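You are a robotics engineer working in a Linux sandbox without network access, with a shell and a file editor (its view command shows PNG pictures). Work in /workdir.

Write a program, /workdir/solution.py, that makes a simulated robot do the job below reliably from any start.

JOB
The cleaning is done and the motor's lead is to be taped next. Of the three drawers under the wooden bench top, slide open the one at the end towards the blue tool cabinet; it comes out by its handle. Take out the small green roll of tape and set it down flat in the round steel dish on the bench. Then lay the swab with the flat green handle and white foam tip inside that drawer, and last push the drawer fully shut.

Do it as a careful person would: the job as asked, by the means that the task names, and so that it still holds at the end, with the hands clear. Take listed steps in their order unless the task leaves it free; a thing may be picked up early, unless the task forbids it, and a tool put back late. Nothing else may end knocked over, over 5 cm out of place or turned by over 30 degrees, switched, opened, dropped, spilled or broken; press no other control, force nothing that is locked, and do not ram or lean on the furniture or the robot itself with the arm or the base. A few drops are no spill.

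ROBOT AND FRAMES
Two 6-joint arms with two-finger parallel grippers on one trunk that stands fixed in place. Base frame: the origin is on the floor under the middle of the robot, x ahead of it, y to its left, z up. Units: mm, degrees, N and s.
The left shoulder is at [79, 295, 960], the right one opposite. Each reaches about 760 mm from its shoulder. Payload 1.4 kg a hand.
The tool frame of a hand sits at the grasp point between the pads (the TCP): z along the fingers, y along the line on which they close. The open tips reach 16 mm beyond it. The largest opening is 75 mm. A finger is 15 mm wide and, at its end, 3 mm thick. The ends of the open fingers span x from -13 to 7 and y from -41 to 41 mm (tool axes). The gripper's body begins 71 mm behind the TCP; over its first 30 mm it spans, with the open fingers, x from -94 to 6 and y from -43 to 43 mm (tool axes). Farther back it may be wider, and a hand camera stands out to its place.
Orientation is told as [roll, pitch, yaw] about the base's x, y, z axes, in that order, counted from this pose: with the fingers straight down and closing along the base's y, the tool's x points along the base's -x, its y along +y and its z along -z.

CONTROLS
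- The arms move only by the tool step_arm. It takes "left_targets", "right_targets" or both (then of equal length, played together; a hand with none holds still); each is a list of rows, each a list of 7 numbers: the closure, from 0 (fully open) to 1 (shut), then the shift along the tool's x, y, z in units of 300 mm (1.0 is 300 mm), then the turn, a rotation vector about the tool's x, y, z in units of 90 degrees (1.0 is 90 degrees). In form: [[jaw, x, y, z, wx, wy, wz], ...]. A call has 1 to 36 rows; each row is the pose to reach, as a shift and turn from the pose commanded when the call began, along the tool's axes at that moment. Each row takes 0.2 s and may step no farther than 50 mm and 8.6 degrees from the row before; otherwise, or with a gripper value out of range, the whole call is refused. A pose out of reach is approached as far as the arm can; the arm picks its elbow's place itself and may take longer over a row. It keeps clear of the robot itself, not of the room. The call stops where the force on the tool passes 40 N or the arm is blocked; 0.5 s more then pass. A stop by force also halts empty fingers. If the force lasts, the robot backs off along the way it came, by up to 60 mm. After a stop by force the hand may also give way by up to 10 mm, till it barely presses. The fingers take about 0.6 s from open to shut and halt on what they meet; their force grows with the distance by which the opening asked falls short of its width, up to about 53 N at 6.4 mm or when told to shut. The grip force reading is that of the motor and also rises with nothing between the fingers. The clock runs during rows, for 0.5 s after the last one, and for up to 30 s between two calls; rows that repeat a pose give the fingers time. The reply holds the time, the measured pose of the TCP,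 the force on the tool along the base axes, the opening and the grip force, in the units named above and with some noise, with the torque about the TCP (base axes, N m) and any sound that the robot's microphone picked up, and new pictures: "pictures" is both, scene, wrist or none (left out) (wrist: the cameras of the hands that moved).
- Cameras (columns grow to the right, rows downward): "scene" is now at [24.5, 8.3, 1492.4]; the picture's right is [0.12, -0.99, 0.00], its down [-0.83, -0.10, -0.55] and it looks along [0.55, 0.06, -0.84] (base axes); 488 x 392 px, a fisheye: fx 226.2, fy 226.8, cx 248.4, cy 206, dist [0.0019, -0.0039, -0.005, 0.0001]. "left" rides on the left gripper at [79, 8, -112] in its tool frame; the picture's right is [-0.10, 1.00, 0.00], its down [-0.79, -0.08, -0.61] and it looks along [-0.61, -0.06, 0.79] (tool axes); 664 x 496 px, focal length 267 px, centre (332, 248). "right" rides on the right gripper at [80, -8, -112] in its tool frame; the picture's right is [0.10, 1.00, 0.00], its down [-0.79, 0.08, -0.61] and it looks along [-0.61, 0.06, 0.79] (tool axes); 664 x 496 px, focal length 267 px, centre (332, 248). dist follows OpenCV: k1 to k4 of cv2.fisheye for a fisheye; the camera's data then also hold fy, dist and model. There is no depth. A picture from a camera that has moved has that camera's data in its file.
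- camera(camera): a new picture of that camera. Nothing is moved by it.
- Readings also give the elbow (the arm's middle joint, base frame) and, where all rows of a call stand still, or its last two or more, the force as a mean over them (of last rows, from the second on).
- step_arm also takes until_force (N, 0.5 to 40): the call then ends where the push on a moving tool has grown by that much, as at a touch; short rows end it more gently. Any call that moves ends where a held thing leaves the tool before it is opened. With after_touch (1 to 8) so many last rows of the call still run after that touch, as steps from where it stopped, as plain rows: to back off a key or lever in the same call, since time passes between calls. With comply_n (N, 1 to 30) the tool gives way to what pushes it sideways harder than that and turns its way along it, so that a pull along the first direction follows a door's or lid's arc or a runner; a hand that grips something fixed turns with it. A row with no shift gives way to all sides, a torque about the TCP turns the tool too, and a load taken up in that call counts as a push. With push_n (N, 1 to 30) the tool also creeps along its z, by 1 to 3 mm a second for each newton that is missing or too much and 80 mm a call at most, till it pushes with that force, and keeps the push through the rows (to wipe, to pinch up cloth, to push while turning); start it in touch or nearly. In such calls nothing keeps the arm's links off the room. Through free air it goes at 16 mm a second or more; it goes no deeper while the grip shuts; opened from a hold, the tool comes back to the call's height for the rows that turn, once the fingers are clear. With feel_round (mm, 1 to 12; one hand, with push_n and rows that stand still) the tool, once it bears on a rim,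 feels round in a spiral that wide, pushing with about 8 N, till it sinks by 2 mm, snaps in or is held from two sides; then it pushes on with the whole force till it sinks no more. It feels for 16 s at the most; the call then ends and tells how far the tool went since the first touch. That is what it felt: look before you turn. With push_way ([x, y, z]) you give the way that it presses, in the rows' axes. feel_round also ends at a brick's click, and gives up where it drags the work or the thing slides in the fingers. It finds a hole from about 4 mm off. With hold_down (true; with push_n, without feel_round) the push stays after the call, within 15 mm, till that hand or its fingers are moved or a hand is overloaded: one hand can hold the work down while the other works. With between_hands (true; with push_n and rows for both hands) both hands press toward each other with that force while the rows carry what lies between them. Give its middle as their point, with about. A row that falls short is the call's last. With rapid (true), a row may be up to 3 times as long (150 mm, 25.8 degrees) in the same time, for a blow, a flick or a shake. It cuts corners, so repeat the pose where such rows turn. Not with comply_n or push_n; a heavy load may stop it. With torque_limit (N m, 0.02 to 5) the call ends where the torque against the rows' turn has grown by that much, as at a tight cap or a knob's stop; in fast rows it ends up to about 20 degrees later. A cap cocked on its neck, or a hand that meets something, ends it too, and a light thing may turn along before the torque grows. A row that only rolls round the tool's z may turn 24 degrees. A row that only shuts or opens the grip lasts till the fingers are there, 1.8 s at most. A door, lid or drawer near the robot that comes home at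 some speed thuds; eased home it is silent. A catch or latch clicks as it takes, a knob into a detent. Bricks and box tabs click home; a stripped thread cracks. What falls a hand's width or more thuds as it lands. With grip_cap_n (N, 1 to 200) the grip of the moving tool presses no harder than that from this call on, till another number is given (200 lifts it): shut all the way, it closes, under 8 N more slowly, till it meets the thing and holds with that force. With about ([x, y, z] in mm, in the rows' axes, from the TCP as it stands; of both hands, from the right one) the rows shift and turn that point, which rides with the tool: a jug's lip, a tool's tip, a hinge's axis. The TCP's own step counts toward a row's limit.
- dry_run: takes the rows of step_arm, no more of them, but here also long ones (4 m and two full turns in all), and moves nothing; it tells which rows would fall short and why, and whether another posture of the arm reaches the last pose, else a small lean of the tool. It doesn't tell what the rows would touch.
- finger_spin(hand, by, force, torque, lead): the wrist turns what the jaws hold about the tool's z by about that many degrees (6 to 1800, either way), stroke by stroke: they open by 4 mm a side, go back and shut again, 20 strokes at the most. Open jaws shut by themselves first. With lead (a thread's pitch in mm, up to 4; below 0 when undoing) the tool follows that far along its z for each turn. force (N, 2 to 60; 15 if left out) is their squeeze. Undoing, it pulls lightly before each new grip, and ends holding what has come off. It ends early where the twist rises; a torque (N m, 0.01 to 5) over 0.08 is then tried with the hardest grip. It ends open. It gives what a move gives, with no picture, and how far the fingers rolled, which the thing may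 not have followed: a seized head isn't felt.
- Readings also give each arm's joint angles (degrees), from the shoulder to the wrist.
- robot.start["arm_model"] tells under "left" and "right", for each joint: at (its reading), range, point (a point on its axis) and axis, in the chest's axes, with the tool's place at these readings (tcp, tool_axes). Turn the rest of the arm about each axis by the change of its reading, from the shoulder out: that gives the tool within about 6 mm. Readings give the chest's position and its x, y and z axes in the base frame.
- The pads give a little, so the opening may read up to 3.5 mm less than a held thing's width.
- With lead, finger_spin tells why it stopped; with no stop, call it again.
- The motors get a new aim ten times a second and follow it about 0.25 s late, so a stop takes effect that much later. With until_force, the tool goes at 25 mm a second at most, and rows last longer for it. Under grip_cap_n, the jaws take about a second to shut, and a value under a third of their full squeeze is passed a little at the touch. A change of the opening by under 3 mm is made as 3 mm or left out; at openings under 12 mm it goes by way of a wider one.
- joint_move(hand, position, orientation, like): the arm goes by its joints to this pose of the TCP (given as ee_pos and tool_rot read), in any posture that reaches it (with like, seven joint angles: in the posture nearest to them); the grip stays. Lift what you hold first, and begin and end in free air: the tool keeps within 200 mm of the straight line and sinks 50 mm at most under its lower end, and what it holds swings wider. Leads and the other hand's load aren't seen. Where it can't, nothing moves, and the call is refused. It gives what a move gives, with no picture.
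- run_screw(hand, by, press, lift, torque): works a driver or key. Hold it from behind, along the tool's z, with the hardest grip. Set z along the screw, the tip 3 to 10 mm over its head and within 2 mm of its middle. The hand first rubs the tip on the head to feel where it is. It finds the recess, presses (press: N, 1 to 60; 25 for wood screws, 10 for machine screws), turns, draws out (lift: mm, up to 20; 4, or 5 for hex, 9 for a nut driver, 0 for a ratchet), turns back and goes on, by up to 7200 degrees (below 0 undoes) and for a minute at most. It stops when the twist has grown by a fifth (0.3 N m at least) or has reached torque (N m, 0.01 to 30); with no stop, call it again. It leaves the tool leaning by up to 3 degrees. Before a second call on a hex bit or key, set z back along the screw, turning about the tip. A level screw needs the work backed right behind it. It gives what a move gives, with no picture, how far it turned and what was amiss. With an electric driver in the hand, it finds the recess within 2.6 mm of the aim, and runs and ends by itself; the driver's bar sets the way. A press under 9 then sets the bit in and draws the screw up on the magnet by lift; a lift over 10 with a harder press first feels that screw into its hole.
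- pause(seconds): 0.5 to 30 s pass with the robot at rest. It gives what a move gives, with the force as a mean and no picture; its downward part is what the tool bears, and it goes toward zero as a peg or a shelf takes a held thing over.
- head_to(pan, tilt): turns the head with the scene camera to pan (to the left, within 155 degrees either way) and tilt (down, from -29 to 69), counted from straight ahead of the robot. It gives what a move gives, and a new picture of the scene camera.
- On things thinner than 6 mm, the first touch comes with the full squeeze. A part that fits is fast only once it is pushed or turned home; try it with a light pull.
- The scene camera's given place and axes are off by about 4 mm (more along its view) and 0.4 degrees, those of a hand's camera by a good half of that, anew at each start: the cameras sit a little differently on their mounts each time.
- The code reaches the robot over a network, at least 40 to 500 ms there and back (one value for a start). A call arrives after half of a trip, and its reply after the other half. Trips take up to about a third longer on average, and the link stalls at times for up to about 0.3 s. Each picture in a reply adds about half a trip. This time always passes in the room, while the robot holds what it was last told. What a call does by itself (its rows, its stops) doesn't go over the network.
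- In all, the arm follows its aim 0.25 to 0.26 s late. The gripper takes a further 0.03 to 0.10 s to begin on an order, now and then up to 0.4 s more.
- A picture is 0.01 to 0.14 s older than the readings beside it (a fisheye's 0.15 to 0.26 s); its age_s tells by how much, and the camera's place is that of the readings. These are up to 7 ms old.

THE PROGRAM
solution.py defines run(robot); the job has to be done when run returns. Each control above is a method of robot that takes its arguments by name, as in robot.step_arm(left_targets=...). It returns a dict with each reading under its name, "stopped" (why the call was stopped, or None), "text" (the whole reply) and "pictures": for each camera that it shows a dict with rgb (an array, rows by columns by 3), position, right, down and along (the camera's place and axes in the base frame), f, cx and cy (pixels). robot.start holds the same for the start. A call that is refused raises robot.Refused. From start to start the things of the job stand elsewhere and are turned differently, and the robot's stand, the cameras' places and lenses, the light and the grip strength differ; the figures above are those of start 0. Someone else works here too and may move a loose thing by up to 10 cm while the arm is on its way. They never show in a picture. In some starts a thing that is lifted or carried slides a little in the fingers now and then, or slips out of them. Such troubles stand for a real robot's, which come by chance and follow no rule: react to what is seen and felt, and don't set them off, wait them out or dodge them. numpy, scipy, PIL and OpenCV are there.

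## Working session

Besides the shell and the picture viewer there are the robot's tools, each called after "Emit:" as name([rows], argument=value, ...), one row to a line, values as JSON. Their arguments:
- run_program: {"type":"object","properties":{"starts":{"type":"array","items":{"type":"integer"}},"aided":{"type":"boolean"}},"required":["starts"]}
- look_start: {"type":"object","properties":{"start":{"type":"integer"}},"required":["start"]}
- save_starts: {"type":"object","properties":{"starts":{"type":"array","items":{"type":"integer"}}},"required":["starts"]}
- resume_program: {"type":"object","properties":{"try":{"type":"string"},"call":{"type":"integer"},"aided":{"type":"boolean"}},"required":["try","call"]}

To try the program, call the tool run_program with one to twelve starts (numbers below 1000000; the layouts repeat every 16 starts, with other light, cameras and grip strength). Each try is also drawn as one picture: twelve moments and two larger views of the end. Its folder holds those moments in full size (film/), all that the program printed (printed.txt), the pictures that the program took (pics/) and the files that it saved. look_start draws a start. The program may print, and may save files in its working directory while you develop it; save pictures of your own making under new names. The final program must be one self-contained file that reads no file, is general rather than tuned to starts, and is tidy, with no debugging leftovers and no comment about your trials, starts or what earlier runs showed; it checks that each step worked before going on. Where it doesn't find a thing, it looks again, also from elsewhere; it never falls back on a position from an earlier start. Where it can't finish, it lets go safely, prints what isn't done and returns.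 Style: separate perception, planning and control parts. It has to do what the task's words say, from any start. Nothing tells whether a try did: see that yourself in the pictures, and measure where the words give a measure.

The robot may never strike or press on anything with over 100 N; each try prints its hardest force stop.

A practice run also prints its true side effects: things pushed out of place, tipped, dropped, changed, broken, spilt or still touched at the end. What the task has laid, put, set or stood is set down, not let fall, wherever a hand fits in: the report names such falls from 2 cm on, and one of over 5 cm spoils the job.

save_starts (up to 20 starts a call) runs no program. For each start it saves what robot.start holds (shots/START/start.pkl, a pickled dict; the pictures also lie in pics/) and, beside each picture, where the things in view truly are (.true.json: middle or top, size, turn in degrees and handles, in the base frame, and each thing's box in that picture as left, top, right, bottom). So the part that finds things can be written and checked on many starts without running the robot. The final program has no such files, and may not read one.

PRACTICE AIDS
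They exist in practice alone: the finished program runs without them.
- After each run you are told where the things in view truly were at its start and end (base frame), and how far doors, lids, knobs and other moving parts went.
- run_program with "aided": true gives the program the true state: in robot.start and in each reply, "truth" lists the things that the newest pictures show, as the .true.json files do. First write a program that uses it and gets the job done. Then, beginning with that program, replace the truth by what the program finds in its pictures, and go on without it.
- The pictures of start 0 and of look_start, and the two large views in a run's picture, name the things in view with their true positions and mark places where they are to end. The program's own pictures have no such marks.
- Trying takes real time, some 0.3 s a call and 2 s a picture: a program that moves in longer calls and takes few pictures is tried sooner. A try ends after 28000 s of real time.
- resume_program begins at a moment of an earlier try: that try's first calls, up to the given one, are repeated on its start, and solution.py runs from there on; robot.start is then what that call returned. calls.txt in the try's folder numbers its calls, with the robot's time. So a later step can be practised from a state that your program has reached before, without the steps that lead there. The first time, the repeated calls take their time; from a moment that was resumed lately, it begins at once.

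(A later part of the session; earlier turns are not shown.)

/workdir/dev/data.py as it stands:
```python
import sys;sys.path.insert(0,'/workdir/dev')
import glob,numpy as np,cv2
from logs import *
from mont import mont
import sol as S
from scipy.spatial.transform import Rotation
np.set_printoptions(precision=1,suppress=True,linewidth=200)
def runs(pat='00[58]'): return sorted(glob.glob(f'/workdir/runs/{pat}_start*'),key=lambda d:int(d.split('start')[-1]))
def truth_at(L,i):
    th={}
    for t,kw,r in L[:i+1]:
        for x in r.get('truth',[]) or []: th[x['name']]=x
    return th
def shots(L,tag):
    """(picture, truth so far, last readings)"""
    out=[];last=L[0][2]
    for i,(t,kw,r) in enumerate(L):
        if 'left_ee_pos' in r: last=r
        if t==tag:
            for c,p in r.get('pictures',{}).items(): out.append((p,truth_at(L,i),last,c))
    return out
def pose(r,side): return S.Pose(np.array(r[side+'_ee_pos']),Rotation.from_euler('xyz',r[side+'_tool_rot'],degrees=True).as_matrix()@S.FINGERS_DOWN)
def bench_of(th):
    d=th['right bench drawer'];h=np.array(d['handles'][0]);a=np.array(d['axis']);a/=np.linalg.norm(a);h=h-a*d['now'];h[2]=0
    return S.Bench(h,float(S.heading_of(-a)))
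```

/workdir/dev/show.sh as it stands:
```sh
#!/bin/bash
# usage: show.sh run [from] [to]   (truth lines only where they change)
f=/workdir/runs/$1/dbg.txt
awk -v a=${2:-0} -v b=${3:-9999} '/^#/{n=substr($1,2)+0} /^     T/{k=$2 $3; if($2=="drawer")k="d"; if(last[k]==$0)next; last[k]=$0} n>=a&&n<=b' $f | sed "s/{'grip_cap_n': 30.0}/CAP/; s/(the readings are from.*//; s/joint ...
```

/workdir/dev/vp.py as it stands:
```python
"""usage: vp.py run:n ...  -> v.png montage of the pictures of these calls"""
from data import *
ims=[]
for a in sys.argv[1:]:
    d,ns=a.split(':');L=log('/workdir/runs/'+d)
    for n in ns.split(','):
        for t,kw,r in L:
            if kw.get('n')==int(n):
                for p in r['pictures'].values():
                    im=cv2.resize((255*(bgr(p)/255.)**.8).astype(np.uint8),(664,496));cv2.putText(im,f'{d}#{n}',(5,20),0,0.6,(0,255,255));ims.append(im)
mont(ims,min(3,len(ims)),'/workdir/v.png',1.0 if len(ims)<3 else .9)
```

```bash
cd /workdir && dev/show.sh 016_start71 26 250 | grep -E "LOCATED|TAKE|PUT|SEEN|fit|SETBACK|OFFSET|LOWERED|T tape|camera" | awk '/T tape/{t=$0;next} {if(t&&/LOCATED/){print t;t=""};print}' | cut -c1-150 | head -120
```

```text
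     T tape [625.0 -158.0 677.0] -43.0 0
LOCATED tape [ 628.7 -154.8  677. ] 0.0 [691.1 353.7 800. ]
TAKE right t40.0 h-45 [ 623.5 -149.6  683.6] hov[ 0.  0. 90.] goal=False q=[ 21.5  86.5  32.5  42.5 -36.1  60.5]
#29 camera {'camera': 'right'} 
   fit tape_outline 0.77 0.97 [-0.4  1.8 -0.7 -0.1 -0.9 -1.6  0.   0.   0. ]
SEEN tape [ 623.6 -170.4  659. ] 0.0 [-1.3  6.4 -2.3]
#35 camera {'camera': 'right'} 
   fit tape_outline 0.69 0.95 [ 0.3 -1.4  0.2  1.4  0.1  2.9  0.   0.   0. ]
SEEN tape [ 633.7 -168.7  671.4] 0.0 [-0.6  3.5 -1.8]
#40 camera {'camera': 'right'} 
   fit tape_outline 0.72 0.92 [ 0.2 -0.1  0.1 -0.1  0.5  0.7  0.   0.   0. ]
SEEN tape [ 633.2 -165.   672.4] 0.0 [-0.1  3.3 -1.6]
OFFSET None [-9.5  5.2  1.6]
PUT right t40.0 h60 [537.5 102.  683.6] hov[  0.   0. 110.] goal=False q=[ 37.5  80.9  47.2  14.1  14.2 -17.6]
LOWERED 1.95
     T tape [540.0 108.0 677.0] 66.0 0
LOCATED tape [545.8 110.3 677. ] 0.0 [692.5 353.1 800. ]
TAKE left t10.0 h-45 [543.4 112.8 685.5] hov[  0.   0. 130.] goal=False q=[-21.8  79.7  42.   49.2  -3.9  22.9]
#70 camera {'camera': 'left'} 
   fit tape_outline 0.7 0.88 [-1.  -0.5 -0.  -1.4  0.4  0.1  0.   0.   0. ]
SEEN tape [529.1 115.4 680.9] -0.0 [-3.5 -1.7 -0.1]
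#74 camera {'camera': 'left'} 
   fit tape_outline 0.24 0.31 [ 0.5  0.8  0.   0.8 -0.7  0.3  0.   0.   0. ]
   fit tape_outline 0.26 0.34 [ 0.1  0.1  0.   0.9 -0.9 -0.3  0.7  0.7  0. ]
SETBACK the tape is not where it was
LOCATED tape [546.1 109.9 677. ] 0.0 [692.2 352.8 800. ]
TAKE left t15.0 h-15 [542.  111.  685.2] hov[  0.   0. 110.] goal=False q=[-21.4  72.4  57.5  35.2   1.7  -6.2]
#80 camera {'camera': 'left'} 
   fit tape_outline 0.72 0.91 [-0.5 -0.4 -0.2 -1.2 -0.   0.3  0.   0.   0. ]
SEEN tape [531.7 108.6 680.7] 0.0 [-1.6 -1.4 -0.8]
#83 camera {'camera': 'left'} 
   fit tape_outline 0.21 0.3 [ 0.4  1.  -0.   0.9 -0.4 -0.2  0.   0.   0. ]
   fit tape_outline 0.22 0.32 [ 0.1  0.2 -0.   0.6 -0.2 -0.3  0.4  0.6  0. ]
SETBACK the tape is not where it was
#96 camera {'camera': 'right'} 
#100 camera {'camera': 'left'} 
#103 camera {'camera': 'left'} 
LOCATED tape [546.  110.2 677. ] 0.0 [692.5 353.  800. ]
TAKE left t15.0 h-15 [541.9 111.3 685.2] hov[  0.   0. 110.] goal=False q=[-21.4  72.4  57.6  35.1   1.7  -6.2]
#106 camera {'camera': 'left'} 
   fit tape_outline 0.72 0.94 [-0.5 -0.4 -0.2 -1.2 -0.1  0.2  0.   0.   0. ]
SEEN tape [531.4 107.5 680.6] 0.0 [-1.6 -1.5 -0.9]
#112 camera {'camera': 'left'} 
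   fit tape_outline 0.22 0.32 [ 0.9  0.5  0.   0.6 -0.2  0.   0.   0.   0. ]
   fit tape_outline 0.23 0.33 [ 0.1  0.1  0.1  0.7 -0.1 -0.2  0.4  0.6  0. ]
SETBACK the tape is not where it was
#125 camera {'camera': 'right'} 
#129 camera {'camera': 'left'} 
#132 camera {'camera': 'left'} 
LOCATED tape [545.9 109.5 677. ] 0.0 [691.9 352.6 800. ]
TAKE left t15.0 h-15 [541.8 110.6 685.2] hov[  0.   0. 110.] goal=False q=[-21.5  72.4  57.5  35.2   1.7  -6.2]
#135 camera {'camera': 'left'} 
   fit tape_outline 0.72 0.92 [-0.5 -0.4 -0.2 -1.1 -0.   0.4  0.   0.   0. ]
SEEN tape [532.1 108.1 680.8] -0.0 [-1.7 -1.3 -0.7]
#139 camera {'camera': 'left'} 
   fit tape_outline 0.23 0.33 [ 0.7  0.7 -0.   0.6 -0.3 -0.1  0.   0.   0. ]
   fit tape_outline 0.25 0.34 [ 0.1  0.1  0.   0.6 -0.2 -0.3  0.3  0.5  0. ]
SETBACK the tape is not where it was
#152 camera {'camera': 'right'} 
#156 camera {'camera': 'left'} 
#159 camera {'camera': 'left'} 
LOCATED tape [545.6 109.6 677. ] 0.0 [692.2 353.5 800. ]
TAKE left t15.0 h-15 [541.4 110.7 685.2] hov[  0.   0. 110.] goal=False q=[-21.5  72.3  57.7  35.1   1.7  -6.3]
#162 camera {'camera': 'left'} 
   fit tape_outline 0.73 0.94 [-0.3 -0.2 -0.2 -1.1 -0.1  0.7  0.   0.   0. ]
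SEEN tape [532.6 107.1 681.4] -0.0 [-1.  -0.8 -0.8]
#168 camera {'camera': 'left'} 
   fit tape_outline 0.2 0.3 [ 0.3  0.8  0.1  0.7 -0.1 -0.2  0.   0.   0. ]
   fit tape_outline 0.21 0.31 [ 0.1  0.1  0.1  0.6 -0.  -0.3  0.2  0.4  0. ]
SETBACK the tape is not where it was
#181 camera {'camera': 'right'} 
#185 camera {'camera': 'left'} 
#188 camera {'camera': 'left'} 
LOCATED tape [545.8 109.1 677. ] 0.0 [691.3 351.9 800. ]
TAKE left t15.0 h-15 [541.7 110.2 685.2] hov[  0.   0. 110.] goal=False q=[-21.5  72.4  57.4  35.2   1.7  -6.3]
#191 camera {'camera': 'left'} 
   fit tape_outline 0.71 0.91 [-0.5 -0.3 -0.2 -1.1 -0.   0.4  0.   0.   0. ]
SEEN tape [532.  107.5 680.6] 0.0 [-1.6 -1.2 -0.9]
#194 camera {'camera': 'left'} 
   fit tape_outline 0.2 0.3 [ 0.5  0.9 -0.   0.8 -0.3 -0.1  0.   0.   0. ]
   fit tape_outline 0.21 0.31 [ 0.1  0.1  0.   0.5 -0.2 -0.1  0.3  0.8  0. ]
SETBACK the tape is not where it was
#207 camera {'camera': 'right'} 
#211 camera {'camera': 'left'} 
#214 camera {'camera': 'left'} 
LOCATED tape [545.9 109.4 677. ] 0.0 [692.3 353.  800. ]
TAKE left t15.0 h-15 [541.8 110.5 685.2] hov[  0.   0. 110.] goal=False q=[-21.5  72.4  57.5  35.2   1.7  -6.3]
#217 camera {'camera': 'left'} 
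   fit tape_outline 0.73 0.96 [-0.3 -0.3 -0.2 -1.1 -0.1  0.6  0.   0.   0. ]
SEEN tape [532.4 107.2 680.9] -0.0 [-1.2 -1.  -0.8]
#222 camera {'camera': 'left'} 
   fit tape_outline 0.25 0.35 [ 0.6  0.8 -0.   0.7 -0.3 -0.3  0.   0.   0. ]
   fit tape_outline 0.25 0.35 [ 0.1  0.1  0.   0.6 -0.2 -0.4  0.3  0.5  0. ]
SETBACK the tape is not where it was
#235 camera {'camera': 'right'} 
#239 camera {'camera': 'left'} 
#242 camera {'camera': 'left'} 
LOCATED tape [546.5 109.1 677. ] 0.0 [691.5 351.3 800. ]
TAKE left t40.0 h60 [542.8 102.7 683.6] hov[  0.   0. 110.] goal=False q=[-30.3  81.   43.2  56.1  40.  -90.4]
#245 camera {'camera': 'left'} 
   fit tape_outline 0.77 0.95 [ 0.1  0.   0.1 -0.4 -0.8  0.1  0.   0.   0. ]
SEEN tape [540.7 100.5 678.2] 0.0 [0.4 0.1 0.3]
```

```bash
cd /workdir && python dev/vp.py 016_start71:67,70,74,80,83,245 && dev/show.sh 016_start71 76 86 | cut -c1-190
```

```text
#76 t=200.0 l n=30 p=[-12.5 617.7 998.1] F=[-0.9 2.6 1.6] o=75.1 g=0.1   
#77 t=201.8 l n=5 p=[-123.2 520.5 1001.3] F=[0.2 2.1 0.1] o=75.1 g=0.0   
#78 head_to {'pan': 10.346227122669909 'tilt': 55.0} 
LOCATED tape [546.1 109.9 677. ] 0.0 [692.2 352.8 800. ]
TAKE left t15.0 h-15 [542.  111.  685.2] hov[  0.   0. 110.] goal=False q=[-21.4  72.4  57.5  35.2   1.7  -6.2]
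#79 t=217.6 l n=36 p=[549.6 106.1 817.3] F=[-1.7 1.7 2.5] o=75.1 g=0.0   
#80 camera {'camera': 'left'} 
   fit tape_outline 0.72 0.91 [-0.5 -0.4 -0.2 -1.2 -0.   0.3  0.   0.   0. ]
SEEN tape [531.7 108.6 680.7] 0.0 [-1.6 -1.4 -0.8]
#81 t=220.8 l n=2 p=[527.1 106.7 798.5] F=[8.2 -3.8 -1.2] o=75.1 g=0.0   
#82 t=222.8 l n=6 p=[528.1 110.3 722.6] F=[-1.5 0.2 1.2] o=75.1 g=0.1   
#83 camera {'camera': 'left'} 
   fit tape_outline 0.21 0.3 [ 0.4  1.  -0.   0.9 -0.4 -0.2  0.   0.   0. ]
   fit tape_outline 0.22 0.32 [ 0.1  0.2 -0.   0.6 -0.2 -0.3  0.4  0.6  0. ]
SETBACK the tape is not where it was
#84 t=227.3 l n=7 p=[529.8 107.3 801.0] F=[-2.2 2.0 -3.0] o=75.1 g=0.1   
#85 t=235.4 l n=36 p=[-122.7 517.2 1001.7] F=[-3.3 4.2 2.3] o=75.1 g=0.0   
#86 head_to {'pan': 10.346227122669909 'tilt': 55.0} 
```

View /workdir/v.png

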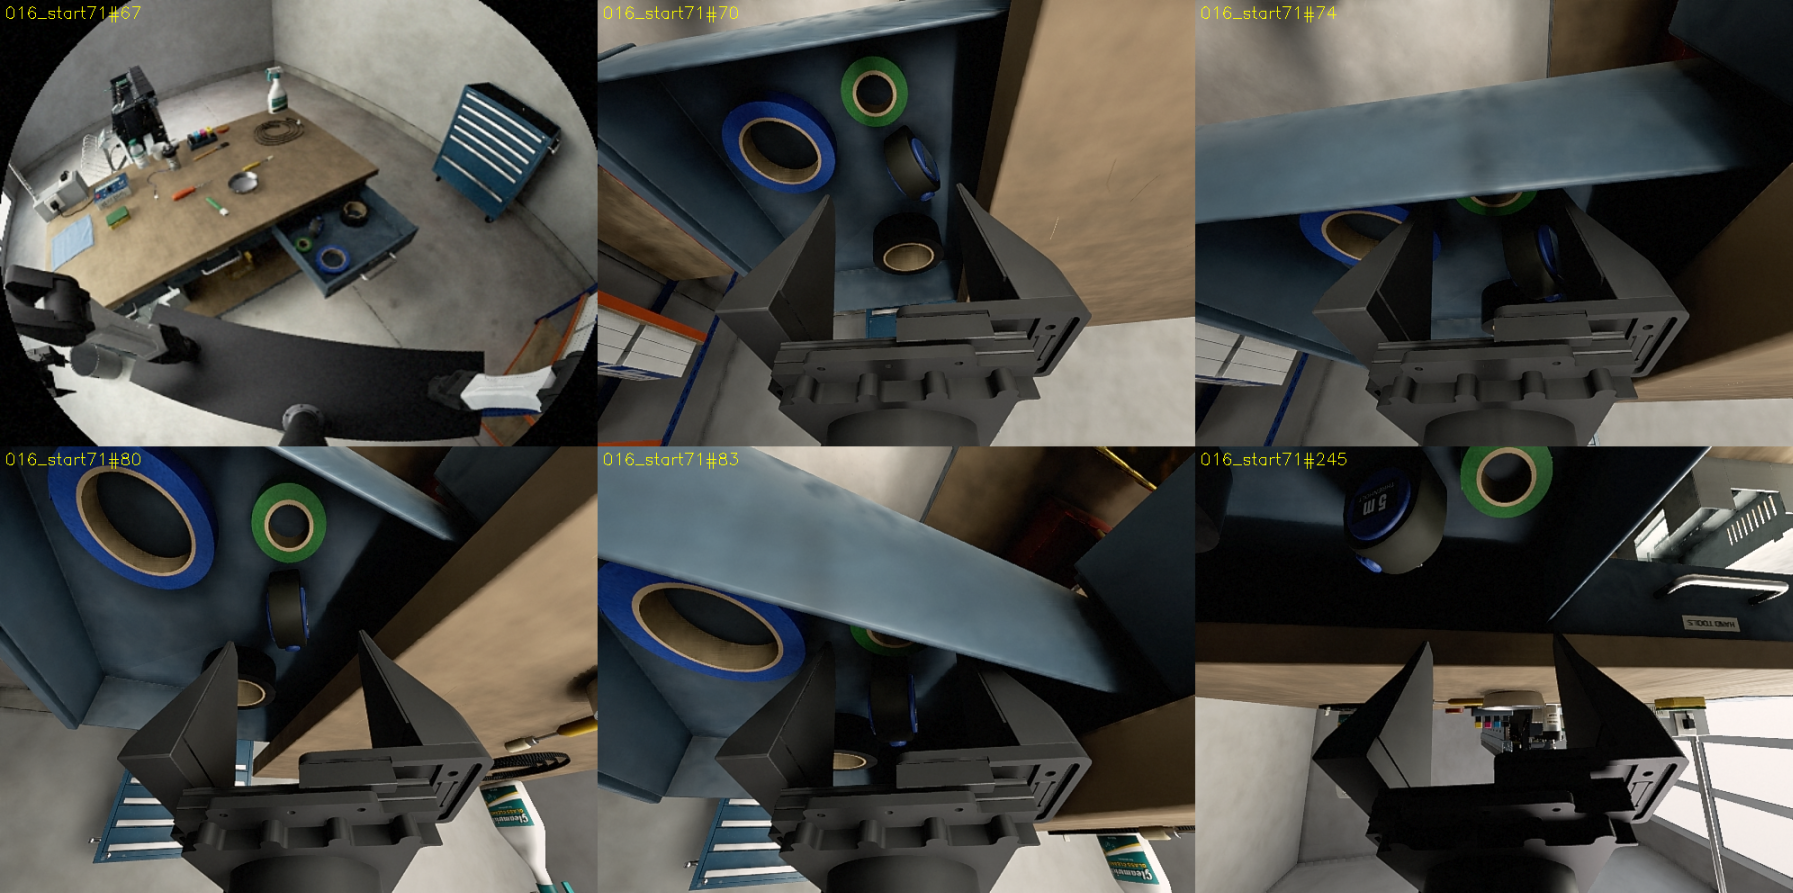

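```bash
cd /workdir && dev/show.sh 016_start71 40 50 | cut -c1-170; echo ======63; dev/show.sh 016_start63 28 41 | cut -c1-170; echo =====59; dev/show.sh 016_start59 | grep -B9 -A5 "limit at 40" | cut -c1-170
```

```text
#40 camera {'camera': 'right'} 
   fit tape_outline 0.72 0.92 [ 0.2 -0.1  0.1 -0.1  0.5  0.7  0.   0.   0. ]
SEEN tape [ 633.2 -165.   672.4] 0.0 [-0.1  3.3 -1.6]
#41 t=112.1 r n=3 p=[631.7 -158.0 700.5] F=[5.1 1.4 -0.4] o=75.1 g=0.0   
#42 t=113.1 r n=1 p=[627.5 -159.0 694.6] F=[-6.6 -3.7 1.8] o=75.1 g=0.0   
#43 t=114.1 r n=1 p=[630.6 -160.2 696.3] F=[-3.2 -0.3 -0.6] o=75.1 g=0.0   
#44 t=115.7 r n=4 p=[626.5 -157.5 683.5] F=[-3.6 -1.3 1.9] o=75.1 g=0.0   
#45 t=116.9 r n=2 p=[633.3 -159.0 680.2] F=[5.4 2.6 -2.3] o=75.1 g=0.0   
     T tape [626.0 -158.0 677.0] -42.0 0
#46 t=118.0 r n=1 p=[630.6 -158.4 678.4] F=[-6.2 -2.6 1.8] o=75.1 g=0.2   
#47 t=119.2 r n=2 p=[630.3 -160.2 678.5] F=[-12.0 -4.5 4.4] o=75.1 g=0.1   
#48 t=120.2 r n=1 p=[623.8 -162.8 667.3] F=[5.0 2.3 -0.2] o=75.1 g=0.0   
     T drawer 311.2
OFFSET None [-9.5  5.2  1.6]
#49 t=122.4 r n=3 p=[634.9 -159.1 678.4] F=[-3.9 -1.0 2.6] o=61.6 g=27.2 CAP  
     T tape [628.0 -156.0 678.0] -42.0 0
#50 t=124.0 r n=4 p=[618.5 -163.2 705.7] F=[-3.9 -0.8 -1.5] o=61.6 g=26.9   
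     T drawer 312.5
     T tape [613.0 -159.0 701.0] -41.0 5
======63
#28 t=84.8 r n=29 p=[470.4 -152.7 941.5] F=[-4.2 -2.9 -0.2] o=75.0 g=0.0   
#29 t=87.7 r n=11 p=[257.3 59.3 767.7] F=[-3.6 -7.3 1.7] o=75.0 g=0.0   
#30 camera {'camera': 'right'} 
   fit tape_outline 0.69 0.91 [ 2.  -0.5  0.1 -0.5  0.4 -0.1  0.   0.   0. ]
SEEN tape [249.6  58.9 678. ] -0.0 [ 6.9 -1.9  0.4]
#31 t=91.0 r n=4 p=[247.1 56.0 718.1] F=[0.5 -0.6 0.7] o=75.0 g=0.0   
#32 camera {'camera': 'right'} 
   fit tape_outline 0.64 0.88 [-0.8  0.4  0.1  0.1  0.9  1.   0.   0.   0. ]
SEEN tape [250.2  65.2 678.6] -0.0 [ 5.3 -1.   0.6]
#33 t=93.3 r n=2 p=[248.3 67.1 724.9] F=[-1.3 -4.7 1.1] o=75.0 g=0.1   
#34 t=94.1 r n=1 p=[248.0 61.1 718.6] F=[0.3 1.9 0.9] o=75.0 g=0.0   
#35 t=95.0 r n=1 p=[250.3 63.8 721.7] F=[-0.7 0.4 0.4] o=75.0 g=0.0   
#36 camera {'camera': 'right'} 
   fit tape_outline 0.68 0.91 [-0.2 -0.1 -0.   0.3 -0.2  0.2  0.   0.   0. ]
SEEN tape [252.3  63.7 679. ] -0.0 [ 4.9 -1.2  0.7]
#37 t=97.6 r n=3 p=[251.0 63.7 708.5] F=[-1.4 -1.2 6.4] o=75.0 g=0.1   
#38 t=98.4 r n=1 p=[250.7 64.2 707.7] F=[-1.5 -6.1 7.7] o=75.0 g=0.1   
#39 t=99.4 r n=2 p=[251.0 64.5 707.7] F=[-4.7 -8.5 9.4] o=75.0 g=0.0   
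     T drawer 303.8
     T tape [262.0 50.0 677.0] -3.0 0
OFFSET 19.68 [ 0.1 -2.1 28.6]
SETBACK the fingers came down beside the tape
#40 t=100.6 r n=3 p=[248.2 60.3 722.5] F=[3.3 5.7 -2.8] o=75.0 g=0.1   
     T drawer 303.9
#41 t=101.9 r n=3 p=[254.7 63.7 761.3] F=[-1.4 -2.2 -2.2] o=75.0 g=0.1   
=====59
#87 t=206.5 r n=5 p=[619.8 -16.0 839.1] F=[-7.2 -4.5 -0.2] o=35.0 g=0.0   
#88 t=207.5 r n=2 p=[623.9 -18.6 849.5] F=[1.2 0.9 -3.4] o=35.0 g=0.1   
#89 t=208.3 r n=1 p=[626.4 -13.0 851.8] F=[5.5 2.6 0.9] o=35.0 g=0.0   
#90 t=209.1 r n=1 p=[627.6 -16.8 853.7] F=[5.3 3.7 0.9] o=35.0 g=0.1   
#91 camera {'camera': 'right'} 
   fit swab_outline 0.52 0.82 [ 0.1  0.1 -0.1  0.3  0.   0.1  0.   0.   0.1]
SEEN swab [631.3 -11.5 809.9] -132.43 [ 0.2 -1.1 -2.1]
#92 t=212.1 r n=3 p=[625.8 -16.5 832.2] F=[-2.2 0.0 1.5] o=35.0 g=0.0   
#93 t=212.9 r n=1 p=[626.8 -17.1 825.3] F=[-1.4 -0.9 2.0] o=35.0 g=0.2   
#94 t=213.8 r n=1 p=[627.7 -16.0 822.0] F=[0.1 -0.8 0.3] o=35.0 g=0.0  stopped in row 1 (right hand): the force on the tool passed its limit at 40 N 
OFFSET 2.0 [ 3.5  0.4 13. ]
#95 t=216.0 r n=3 p=[627.4 -16.2 821.8] F=[0.5 0.7 -0.3] o=10.9 g=27.7 CAP  
     T swab [628.0 -18.0 806.0] -133.0 1
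#96 t=217.3 r n=3 p=[629.0 -15.2 857.0] F=[2.9 1.1 -1.1] o=10.9 g=27.2   
     T swab [631.0 -18.0 841.0] -133.0 1
--
     T drawer 70.1
     T swab [598.0 -84.0 674.0] -180.0 1
#124 t=281.3 l n=2 p=[510.9 36.6 695.8] F=[-5.8 3.5 5.9] o=9.9 g=30.0   
     T drawer 46.4
     T swab [615.0 -101.0 674.0] -180.0 1
#125 t=285.9 l n=20 p=[544.6 2.3 696.3] F=[-11.5 9.3 7.5] o=9.9 g=29.9 {'push_n': 12.0 'push_way': [-0.3222980684720044 -0.3014728925539599 0.8973505725826241]}  ['heard:
     T drawer -0.0
     T swab [647.0 -133.0 674.0] -180.0 1
#126 t=288.6 l n=10 p=[545.3 1.7 696.2] F=[-14.3 12.2 9.4] o=9.9 g=29.8 {'push_n': 12.0 'push_way': [-0.3742214456893466 -0.2743767463146877 0.8858192313716949]}  
#127 t=289.5 l n=3 p=[553.6 -7.3 697.2] F=[0.5 0.3 -0.3] o=43.9 g=0.0 CAP stopped in row 1 (left hand): the force on the tool passed its limit at 40 N 
#128 t=290.8 l n=3 p=[541.6 31.6 708.7] F=[4.5 -3.1 -5.3] o=43.9 g=0.0   
#129 t=301.5 l n=36 p=[-39.5 589.3 1004.6] F=[0.3 -0.7 -2.1] o=43.9 g=0.1   
#130 t=302.9 l n=4 p=[-125.4 509.7 1005.3] F=[1.5 -1.0 -1.0] o=43.9 g=0.1   
#131 joint_move
#132 t=311.8 l n=36 p=[522.3 90.2 739.5] F=[0.4 0.6 3.2] o=74.9 g=0.0   
```

```bash
cd /workdir && echo ===60; dev/show.sh 016_start60 116 146 | grep -v "T swab" | cut -c1-190; echo ===65; dev/show.sh 016_start65 120 163 | grep -v "T swab" | grep -E "push|T drawer|SETB|SHUT|HANDLE|CAP" | cut -c1-260;  echo ===71; dev/show.sh 016_start71 318 363 | grep -v "T swab" | grep -E "push|T drawer|SETB|SHUT|HANDLE|CAP" | cut -c1-260; grep -h "out of reach" runs/016_*/dbg.txt | sed 's/.*\(\[.[lr][a-z]* hand out\)/\1/' | cut -c1-250
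```

```text
===60
#116 t=296.7 l n=8 p=[493.4 129.9 701.4] F=[-6.2 3.0 4.6] o=9.6 g=27.4   
     T drawer 70.7
#117 t=297.9 l n=2 p=[510.6 112.5 701.4] F=[-5.4 2.3 4.5] o=9.6 g=28.0   
     T drawer 46.7
#118 t=302.6 l n=20 p=[544.0 77.6 702.2] F=[-13.0 8.1 7.0] o=9.6 g=27.8 {'push_n': 12.0 'push_way': [-0.32921026711965334 -0.2498161746319467 0.9106110469982598]}  ['heard: thud']
     T drawer -0.0
#119 t=305.3 l n=10 p=[544.2 76.8 702.0] F=[-15.6 10.2 8.2] o=9.6 g=28.2 {'push_n': 12.0 'push_way': [-0.40217821126874675 -0.21608449407515276 0.8896966774136884]}  
#120 t=306.8 l n=3 p=[552.9 74.8 695.2] F=[-6.5 5.4 3.0] o=43.4 g=0.0 CAP  
#121 t=308.2 l n=3 p=[548.4 102.3 702.3] F=[3.1 -1.3 -2.8] o=43.7 g=0.1   
#122 t=318.5 l n=36 p=[-67.0 496.3 1006.2] F=[2.1 -4.4 -3.8] o=43.7 g=0.1   
     T drawer 0.3
#123 t=319.8 l n=4 p=[-134.0 421.5 1025.9] F=[3.6 -3.1 -3.6] o=43.7 g=0.1   ['left hand out of reach approached as far as the arm can: row 3 (row 3: joint 1 at its end (1 is at the shoulder)
SETBACK the left arm does not reach
#124 t=321.5 l n=5 p=[-122.7 517.3 1004.6] F=[3.4 -3.4 -2.5] o=43.7 g=0.0   
#125 joint_move
#126 t=328.2 l n=22 p=[327.0 198.8 1005.8] F=[-3.6 2.4 -3.0] o=74.6 g=0.0   
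#127 t=332.7 l n=19 p=[506.2 115.6 750.7] F=[-1.3 -0.1 3.7] o=74.6 g=0.1   
#128 t=333.9 l n=2 p=[496.7 120.0 737.9] F=[1.3 -1.9 -1.8] o=74.6 g=0.1   
#129 camera {'camera': 'left'} 
   fit front_outline 0.92 1.0 [ 0.6 -0.7 -0.2 -0.1  0.   0.8  0.   0.  -0. ]
HANDLE [ 3.1 -0.3  7.2] [ 2.  -2.4 -0.6]
#130 t=337.8 l n=3 p=[520.0 101.2 733.1] F=[-1.0 -0.2 0.0] o=43.7 g=0.0   
#131 t=338.7 l n=1 p=[515.3 104.0 727.7] F=[-0.9 -0.3 4.3] o=43.7 g=0.1   
#132 t=339.8 l n=2 p=[535.0 91.0 724.6] F=[-2.7 1.8 4.3] o=43.7 g=0.1   
#133 t=340.8 l n=1 p=[530.9 94.9 718.6] F=[0.0 0.1 0.7] o=43.7 g=0.1   
#134 t=343.5 l n=10 p=[551.6 81.6 712.6] F=[-2.1 2.7 5.1] o=43.7 g=0.0 {'until_force': 16.0}  
#135 t=346.1 l n=3 p=[549.8 81.5 708.0] F=[-0.5 1.9 1.1] o=9.4 g=30.2 CAP  
#136 t=350.9 l n=20 p=[551.1 81.8 707.3] F=[-17.7 8.4 12.6] o=9.1 g=29.6 {'push_n': 12.0 'push_way': [-0.15151513631379482 0.49986777776338587 0.8527457817085388]}  
     T drawer -0.0
#137 t=352.5 l n=3 p=[553.9 79.7 702.8] F=[-6.4 3.9 4.7] o=44.2 g=0.0 CAP  
#138 t=353.8 l n=3 p=[528.7 89.9 724.8] F=[1.5 -0.6 -5.1] o=44.2 g=0.0   
#139 t=361.2 l n=22 p=[311.6 612.7 896.1] F=[4.1 3.2 -1.3] o=44.2 g=0.2   
#140 t=365.5 l n=17 p=[-108.2 526.9 987.5] F=[3.5 -3.5 -2.0] o=44.2 g=0.0   
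#141 joint_move
#142 t=376.9 l n=33 p=[530.5 147.6 735.9] F=[-2.0 -0.3 1.3] o=74.9 g=0.0   
#143 t=378.0 l n=2 p=[517.8 146.5 719.1] F=[1.1 0.0 -1.8] o=74.9 g=0.0   
#144 camera {'camera': 'left'} 
   fit front_outline 0.91 1.0 [ 0.5 -0.9 -0.4 -0.1  0.1 -0.5  0.   0.  -0.1]
HANDLE [ 5.8 -3.4 -2.4] [ 1.6 -3.2 -1.4]
SHUT 0.43
#145 t=391.6 l n=36 p=[-115.5 504.3 1002.2] F=[2.4 -3.2 -3.9] o=74.9 g=0.1   
#146 t=392.7 l n=2 p=[-122.0 517.1 1003.3] F=[3.0 -2.0 -1.7] o=74.9 g=0.1   
CPU 83.46
===65
     T drawer 13.8
HANDLE [  4.7 -21.8   3.6] [ 4.5 -6.1 -2. ]
SHUT 14.02
SETBACK the drawer is still ajar
HANDLE [ 3.9 -5.9 -7.6] [ 4.2 -6.5 -1.1]
     T drawer 13.7
#137 t=291.5 l n=3 p=[470.8 239.1 698.4] F=[-0.4 0.3 2.4] o=8.0 g=28.7 CAP  
     T drawer 11.6
#138 t=296.1 l n=20 p=[479.1 226.3 699.3] F=[-17.0 4.1 10.2] o=8.0 g=29.5 {'push_n': 12.0 'push_way': [-0.3089348467639351 -0.4264013256777397 0.8501418528194048]}  ['heard: thud']
     T drawer -0.0
#139 t=298.7 l n=10 p=[479.1 226.3 699.3] F=[-16.3 2.9 10.5] o=8.0 g=28.9 {'push_n': 12.0 'push_way': [-0.35970946720351793 -0.3512978638764755 0.8644066809320635]}  
#140 t=300.1 l n=3 p=[474.4 227.9 689.0] F=[-6.7 7.8 2.9] o=43.8 g=0.1 CAP  
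SETBACK the left arm does not reach
HANDLE [ 0.1 -3.2 -0. ] [ 3.4 -6.7 -1.4]
#153 t=329.9 l n=3 p=[485.4 232.5 704.8] F=[-3.4 1.9 4.7] o=8.0 g=33.1 CAP  
#154 t=334.4 l n=20 p=[485.5 230.2 704.4] F=[-13.9 7.9 9.3] o=8.0 g=32.6 {'push_n': 12.0 'push_way': [0.003744909794874335 -0.5711854619362814 0.820812489989806]}  
#155 t=337.0 l n=10 p=[485.5 230.2 704.3] F=[-13.7 8.2 9.7] o=8.0 g=33.1 {'push_n': 12.0 'push_way': [-0.046804293748704984 -0.5497131868167061 0.8340412281934907]}  
#156 t=338.4 l n=3 p=[480.5 231.6 695.4] F=[-8.6 7.5 5.7] o=43.8 g=0.0 CAP  
HANDLE [ 5.3 -7.8  3.7] [ 4.6 -6.1 -1.9]
SHUT 0.07
===71
#319 t=996.4 r n=3 p=[475.8 -157.5 686.7] F=[-1.0 -2.3 3.7] o=8.5 g=29.8 CAP  
     T drawer 205.1
     T drawer 93.6
     T drawer 48.8
#323 t=1004.5 r n=3 p=[662.4 30.4 684.0] F=[-4.9 -4.5 2.6] o=44.5 g=0.2 CAP  
     T drawer 48.4
SETBACK the drawer is still ajar
     T drawer 49.0
HANDLE [  7.8  -0.4 -11.7] [-1.5  2.7  1.4]
#334 t=1041.2 r n=3 p=[671.5 13.1 690.5] F=[-5.4 -1.5 3.2] o=9.7 g=30.5 CAP  
#335 t=1044.4 r n=20 p=[700.8 45.5 693.5] F=[0.1 0.2 2.2] o=9.7 g=30.2 {'push_n': 12.0 'push_way': [0.3085662756221313 0.42981346384112046 0.8485559733155998]}  ['right hand out of reach approached as
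     T drawer 0.5
SETBACK the right arm does not reach
#336 t=1046.0 r n=3 p=[702.6 45.2 694.4] F=[-1.1 0.3 3.3] o=43.7 g=0.1 CAP  
     T drawer 0.4
HANDLE [-1.9 -3.5  2.8] [-2.2 -0.   0.1]
     T drawer 0.3
#353 t=1091.7 l n=3 p=[695.9 48.0 706.1] F=[1.3 -0.4 1.0] o=9.9 g=28.4 CAP  
     T drawer 0.4
#354 t=1096.6 l n=20 p=[701.2 50.3 704.6] F=[-22.8 3.6 8.6] o=9.5 g=29.2 {'push_n': 12.0 'push_way': [-0.48326150873325807 -0.25724473389479835 0.8368294097725352]}  
     T drawer -0.0
#355 t=1099.4 l n=10 p=[706.9 51.1 703.8] F=[-23.7 3.7 8.8] o=8.8 g=29.2 {'push_n': 12.0 'push_way': [-0.48388173283706143 -0.2526976916495125 0.837855802188903]}  
#356 t=1102.2 l n=10 p=[713.3 52.1 702.7] F=[-23.7 2.3 9.4] o=8.3 g=30.9 {'push_n': 12.0 'push_way': [-0.5046878340876632 -0.2540224756500684 0.8250834939498631]}  
#357 t=1105.0 l n=10 p=[717.7 53.1 701.9] F=[-27.8 2.9 11.1] o=7.7 g=28.8 {'push_n': 12.0 'push_way': [-0.519318900099437 -0.2594394423251205 0.8142475396128266]}  
#358 t=1106.6 l n=3 p=[713.8 52.7 686.4] F=[-19.0 -0.5 5.8] o=43.6 g=0.0 CAP  
['left hand out of reach, approached as far as the arm can: row 3 (row 3: joint 1 at its end (1 is at the shoulder); short by 4.0 mm and 0.0 degrees)']
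['left hand out of reach, approached as far as the arm can: row 19 (row 19: joint 4 at its end (1 is at the shoulder); short by 9.0 mm and 2.0 degrees)']
['right hand out of reach, approached as far as the arm can: row 12 (row 12: the arm is stretched; short by 0.0 mm and 0.0 degrees)', 'heard: thud']
['right hand out of reach, approached as far as the arm can: row 5 (row 5: the arm is stretched; short by 0.0 mm and 0.0 degrees)']
```

```bash
cd /workdir && dev/show.sh 016_start65 113 127 | grep -v "T swab" | cut -c1-230; dev/show.sh 016_start63 26 28 | cut -c1-170;  dev/show.sh 016_start63 42 58 | grep -E "TAKE|SEEN|OFFSET|camera|T tape"| cut -c1-170; python dev/vp.py 016_start63:30,32,36; grep -c thud runs/01[46]_*/dbg.txt
```

```text
#113 t=228.1 l n=8 p=[334.3 378.0 691.7] F=[-1.7 3.8 -2.6] o=8.3 g=39.4   
     T drawer 194.6
#114 t=230.3 l n=8 p=[401.9 289.1 698.5] F=[-2.8 1.7 5.4] o=8.3 g=39.5   
     T drawer 86.6
#115 t=231.7 l n=4 p=[441.2 254.9 706.1] F=[-4.0 0.1 10.5] o=8.3 g=38.5   
     T drawer 38.4
#116 t=236.3 l n=20 p=[470.2 224.4 710.2] F=[-12.1 7.0 14.4] o=8.3 g=39.1 {'push_n': 12.0 'push_way': [-0.013513173816107454 -0.25859627685382625 0.9658909667921921]}  ['heard: thud']
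     T drawer -0.0
#117 t=238.9 l n=10 p=[470.2 224.1 710.1] F=[-11.5 8.1 13.9] o=8.3 g=38.6 {'push_n': 12.0 'push_way': [-0.08301640607811113 -0.17429993360525994 0.9811869391033884]}  
#118 t=240.2 l n=3 p=[474.9 226.4 693.4] F=[-5.4 5.0 5.9] o=44.5 g=0.7 CAP  
#119 t=241.5 l n=3 p=[457.0 247.1 695.7] F=[4.9 -3.4 0.5] o=44.5 g=1.6   
     T drawer 13.7
#120 t=249.8 l n=36 p=[-108.2 450.4 1035.5] F=[3.3 -2.8 -4.4] o=44.2 g=0.1   
     T drawer 13.8
#121 joint_move
#122 t=258.3 l n=35 p=[441.6 284.5 732.1] F=[1.4 2.2 2.8] o=74.9 g=0.0   
#123 t=259.3 l n=2 p=[425.6 276.4 718.3] F=[0.4 -0.2 -1.8] o=74.9 g=0.0   
#124 t=260.4 l n=2 p=[434.5 281.7 725.6] F=[1.3 -0.2 -1.3] o=74.9 g=0.1   
#125 t=261.4 l n=2 p=[428.0 277.2 723.0] F=[1.3 -0.4 0.2] o=74.9 g=0.0   
#126 camera {'camera': 'left'} 
   fit front_outline 0.94 1.0 [ 1.3 -1.7 -0.6 -1.1  1.5 -0.4 -0.   0.  -0.3]
HANDLE [  4.7 -21.8   3.6] [ 4.5 -6.1 -2. ]
SHUT 14.02
SETBACK the drawer is still ajar
#127 t=271.3 l n=34 p=[-121.4 517.1 1003.2] F=[1.9 -0.7 -0.6] o=74.9 g=0.0   
#26 t=65.3 l n=31 p=[-121.3 519.1 1004.3] F=[3.9 -4.5 -4.2] o=44.4 g=0.0   
#27 head_to {'pan': 1.9809716613307298 'tilt': 55.0} 
     T tape [263.0 50.0 677.0] -3.0 0
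LOCATED tape [256.2  53.6 677. ] 0.0 [741.7 -99.8 800. ]
TAKE right t0.0 h60 [255.2  51.9 686. ] hov[ 0.  0. 70.] goal=False q=[60.9 61.3 81.9 36.8  0.   0.9]
#28 t=84.8 r n=29 p=[470.4 -152.7 941.5] F=[-4.2 -2.9 -0.2] o=75.0 g=0.0   
TAKE right t35.0 h-225 [261.   49.  684.1] hov[ 0.  0. 90.] goal=False q=[ 51.6  53.1 102.9  19.4  34.7 -81.9]
#47 camera {'camera': 'right'} 
SEEN tape [254.4  60.2 682.7] 0.0 [ 3.2  0.2 -1.4]
#49 camera {'camera': 'right'} 
SEEN tape [253.7  62.1 682.4] 0.0 [ 3.4  0.5 -1.4]
     T tape [263.0 51.0 677.0] -3.0 0
     T tape [263.0 51.0 677.0] -2.0 0
OFFSET 1.35 [1.9 7.  8.8]
     T tape [264.0 53.0 678.0] -1.0 0
     T tape [259.0 44.0 707.0] -1.0 2
     T tape [264.0 51.0 766.0] -1.0 2
     T tape [719.0 -104.0 894.0] -118.0 17
runs/014_start50/dbg.txt:1
runs/014_start51/dbg.txt:1
runs/014_start52/dbg.txt:1
runs/014_start53/dbg.txt:1
runs/014_start54/dbg.txt:1
runs/014_start55/dbg.txt:0
runs/014_start56/dbg.txt:1
runs/014_start57/dbg.txt:0
runs/016_start58/dbg.txt:1
runs/016_start59/dbg.txt:1
runs/016_start60/dbg.txt:1
runs/016_start61/dbg.txt:1
runs/016_start62/dbg.txt:1
runs/016_start63/dbg.txt:1
runs/016_start64/dbg.txt:1
runs/016_start65/dbg.txt:2
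runs/016_start71/dbg.txt:1
runs/016_start73/dbg.txt:1
```

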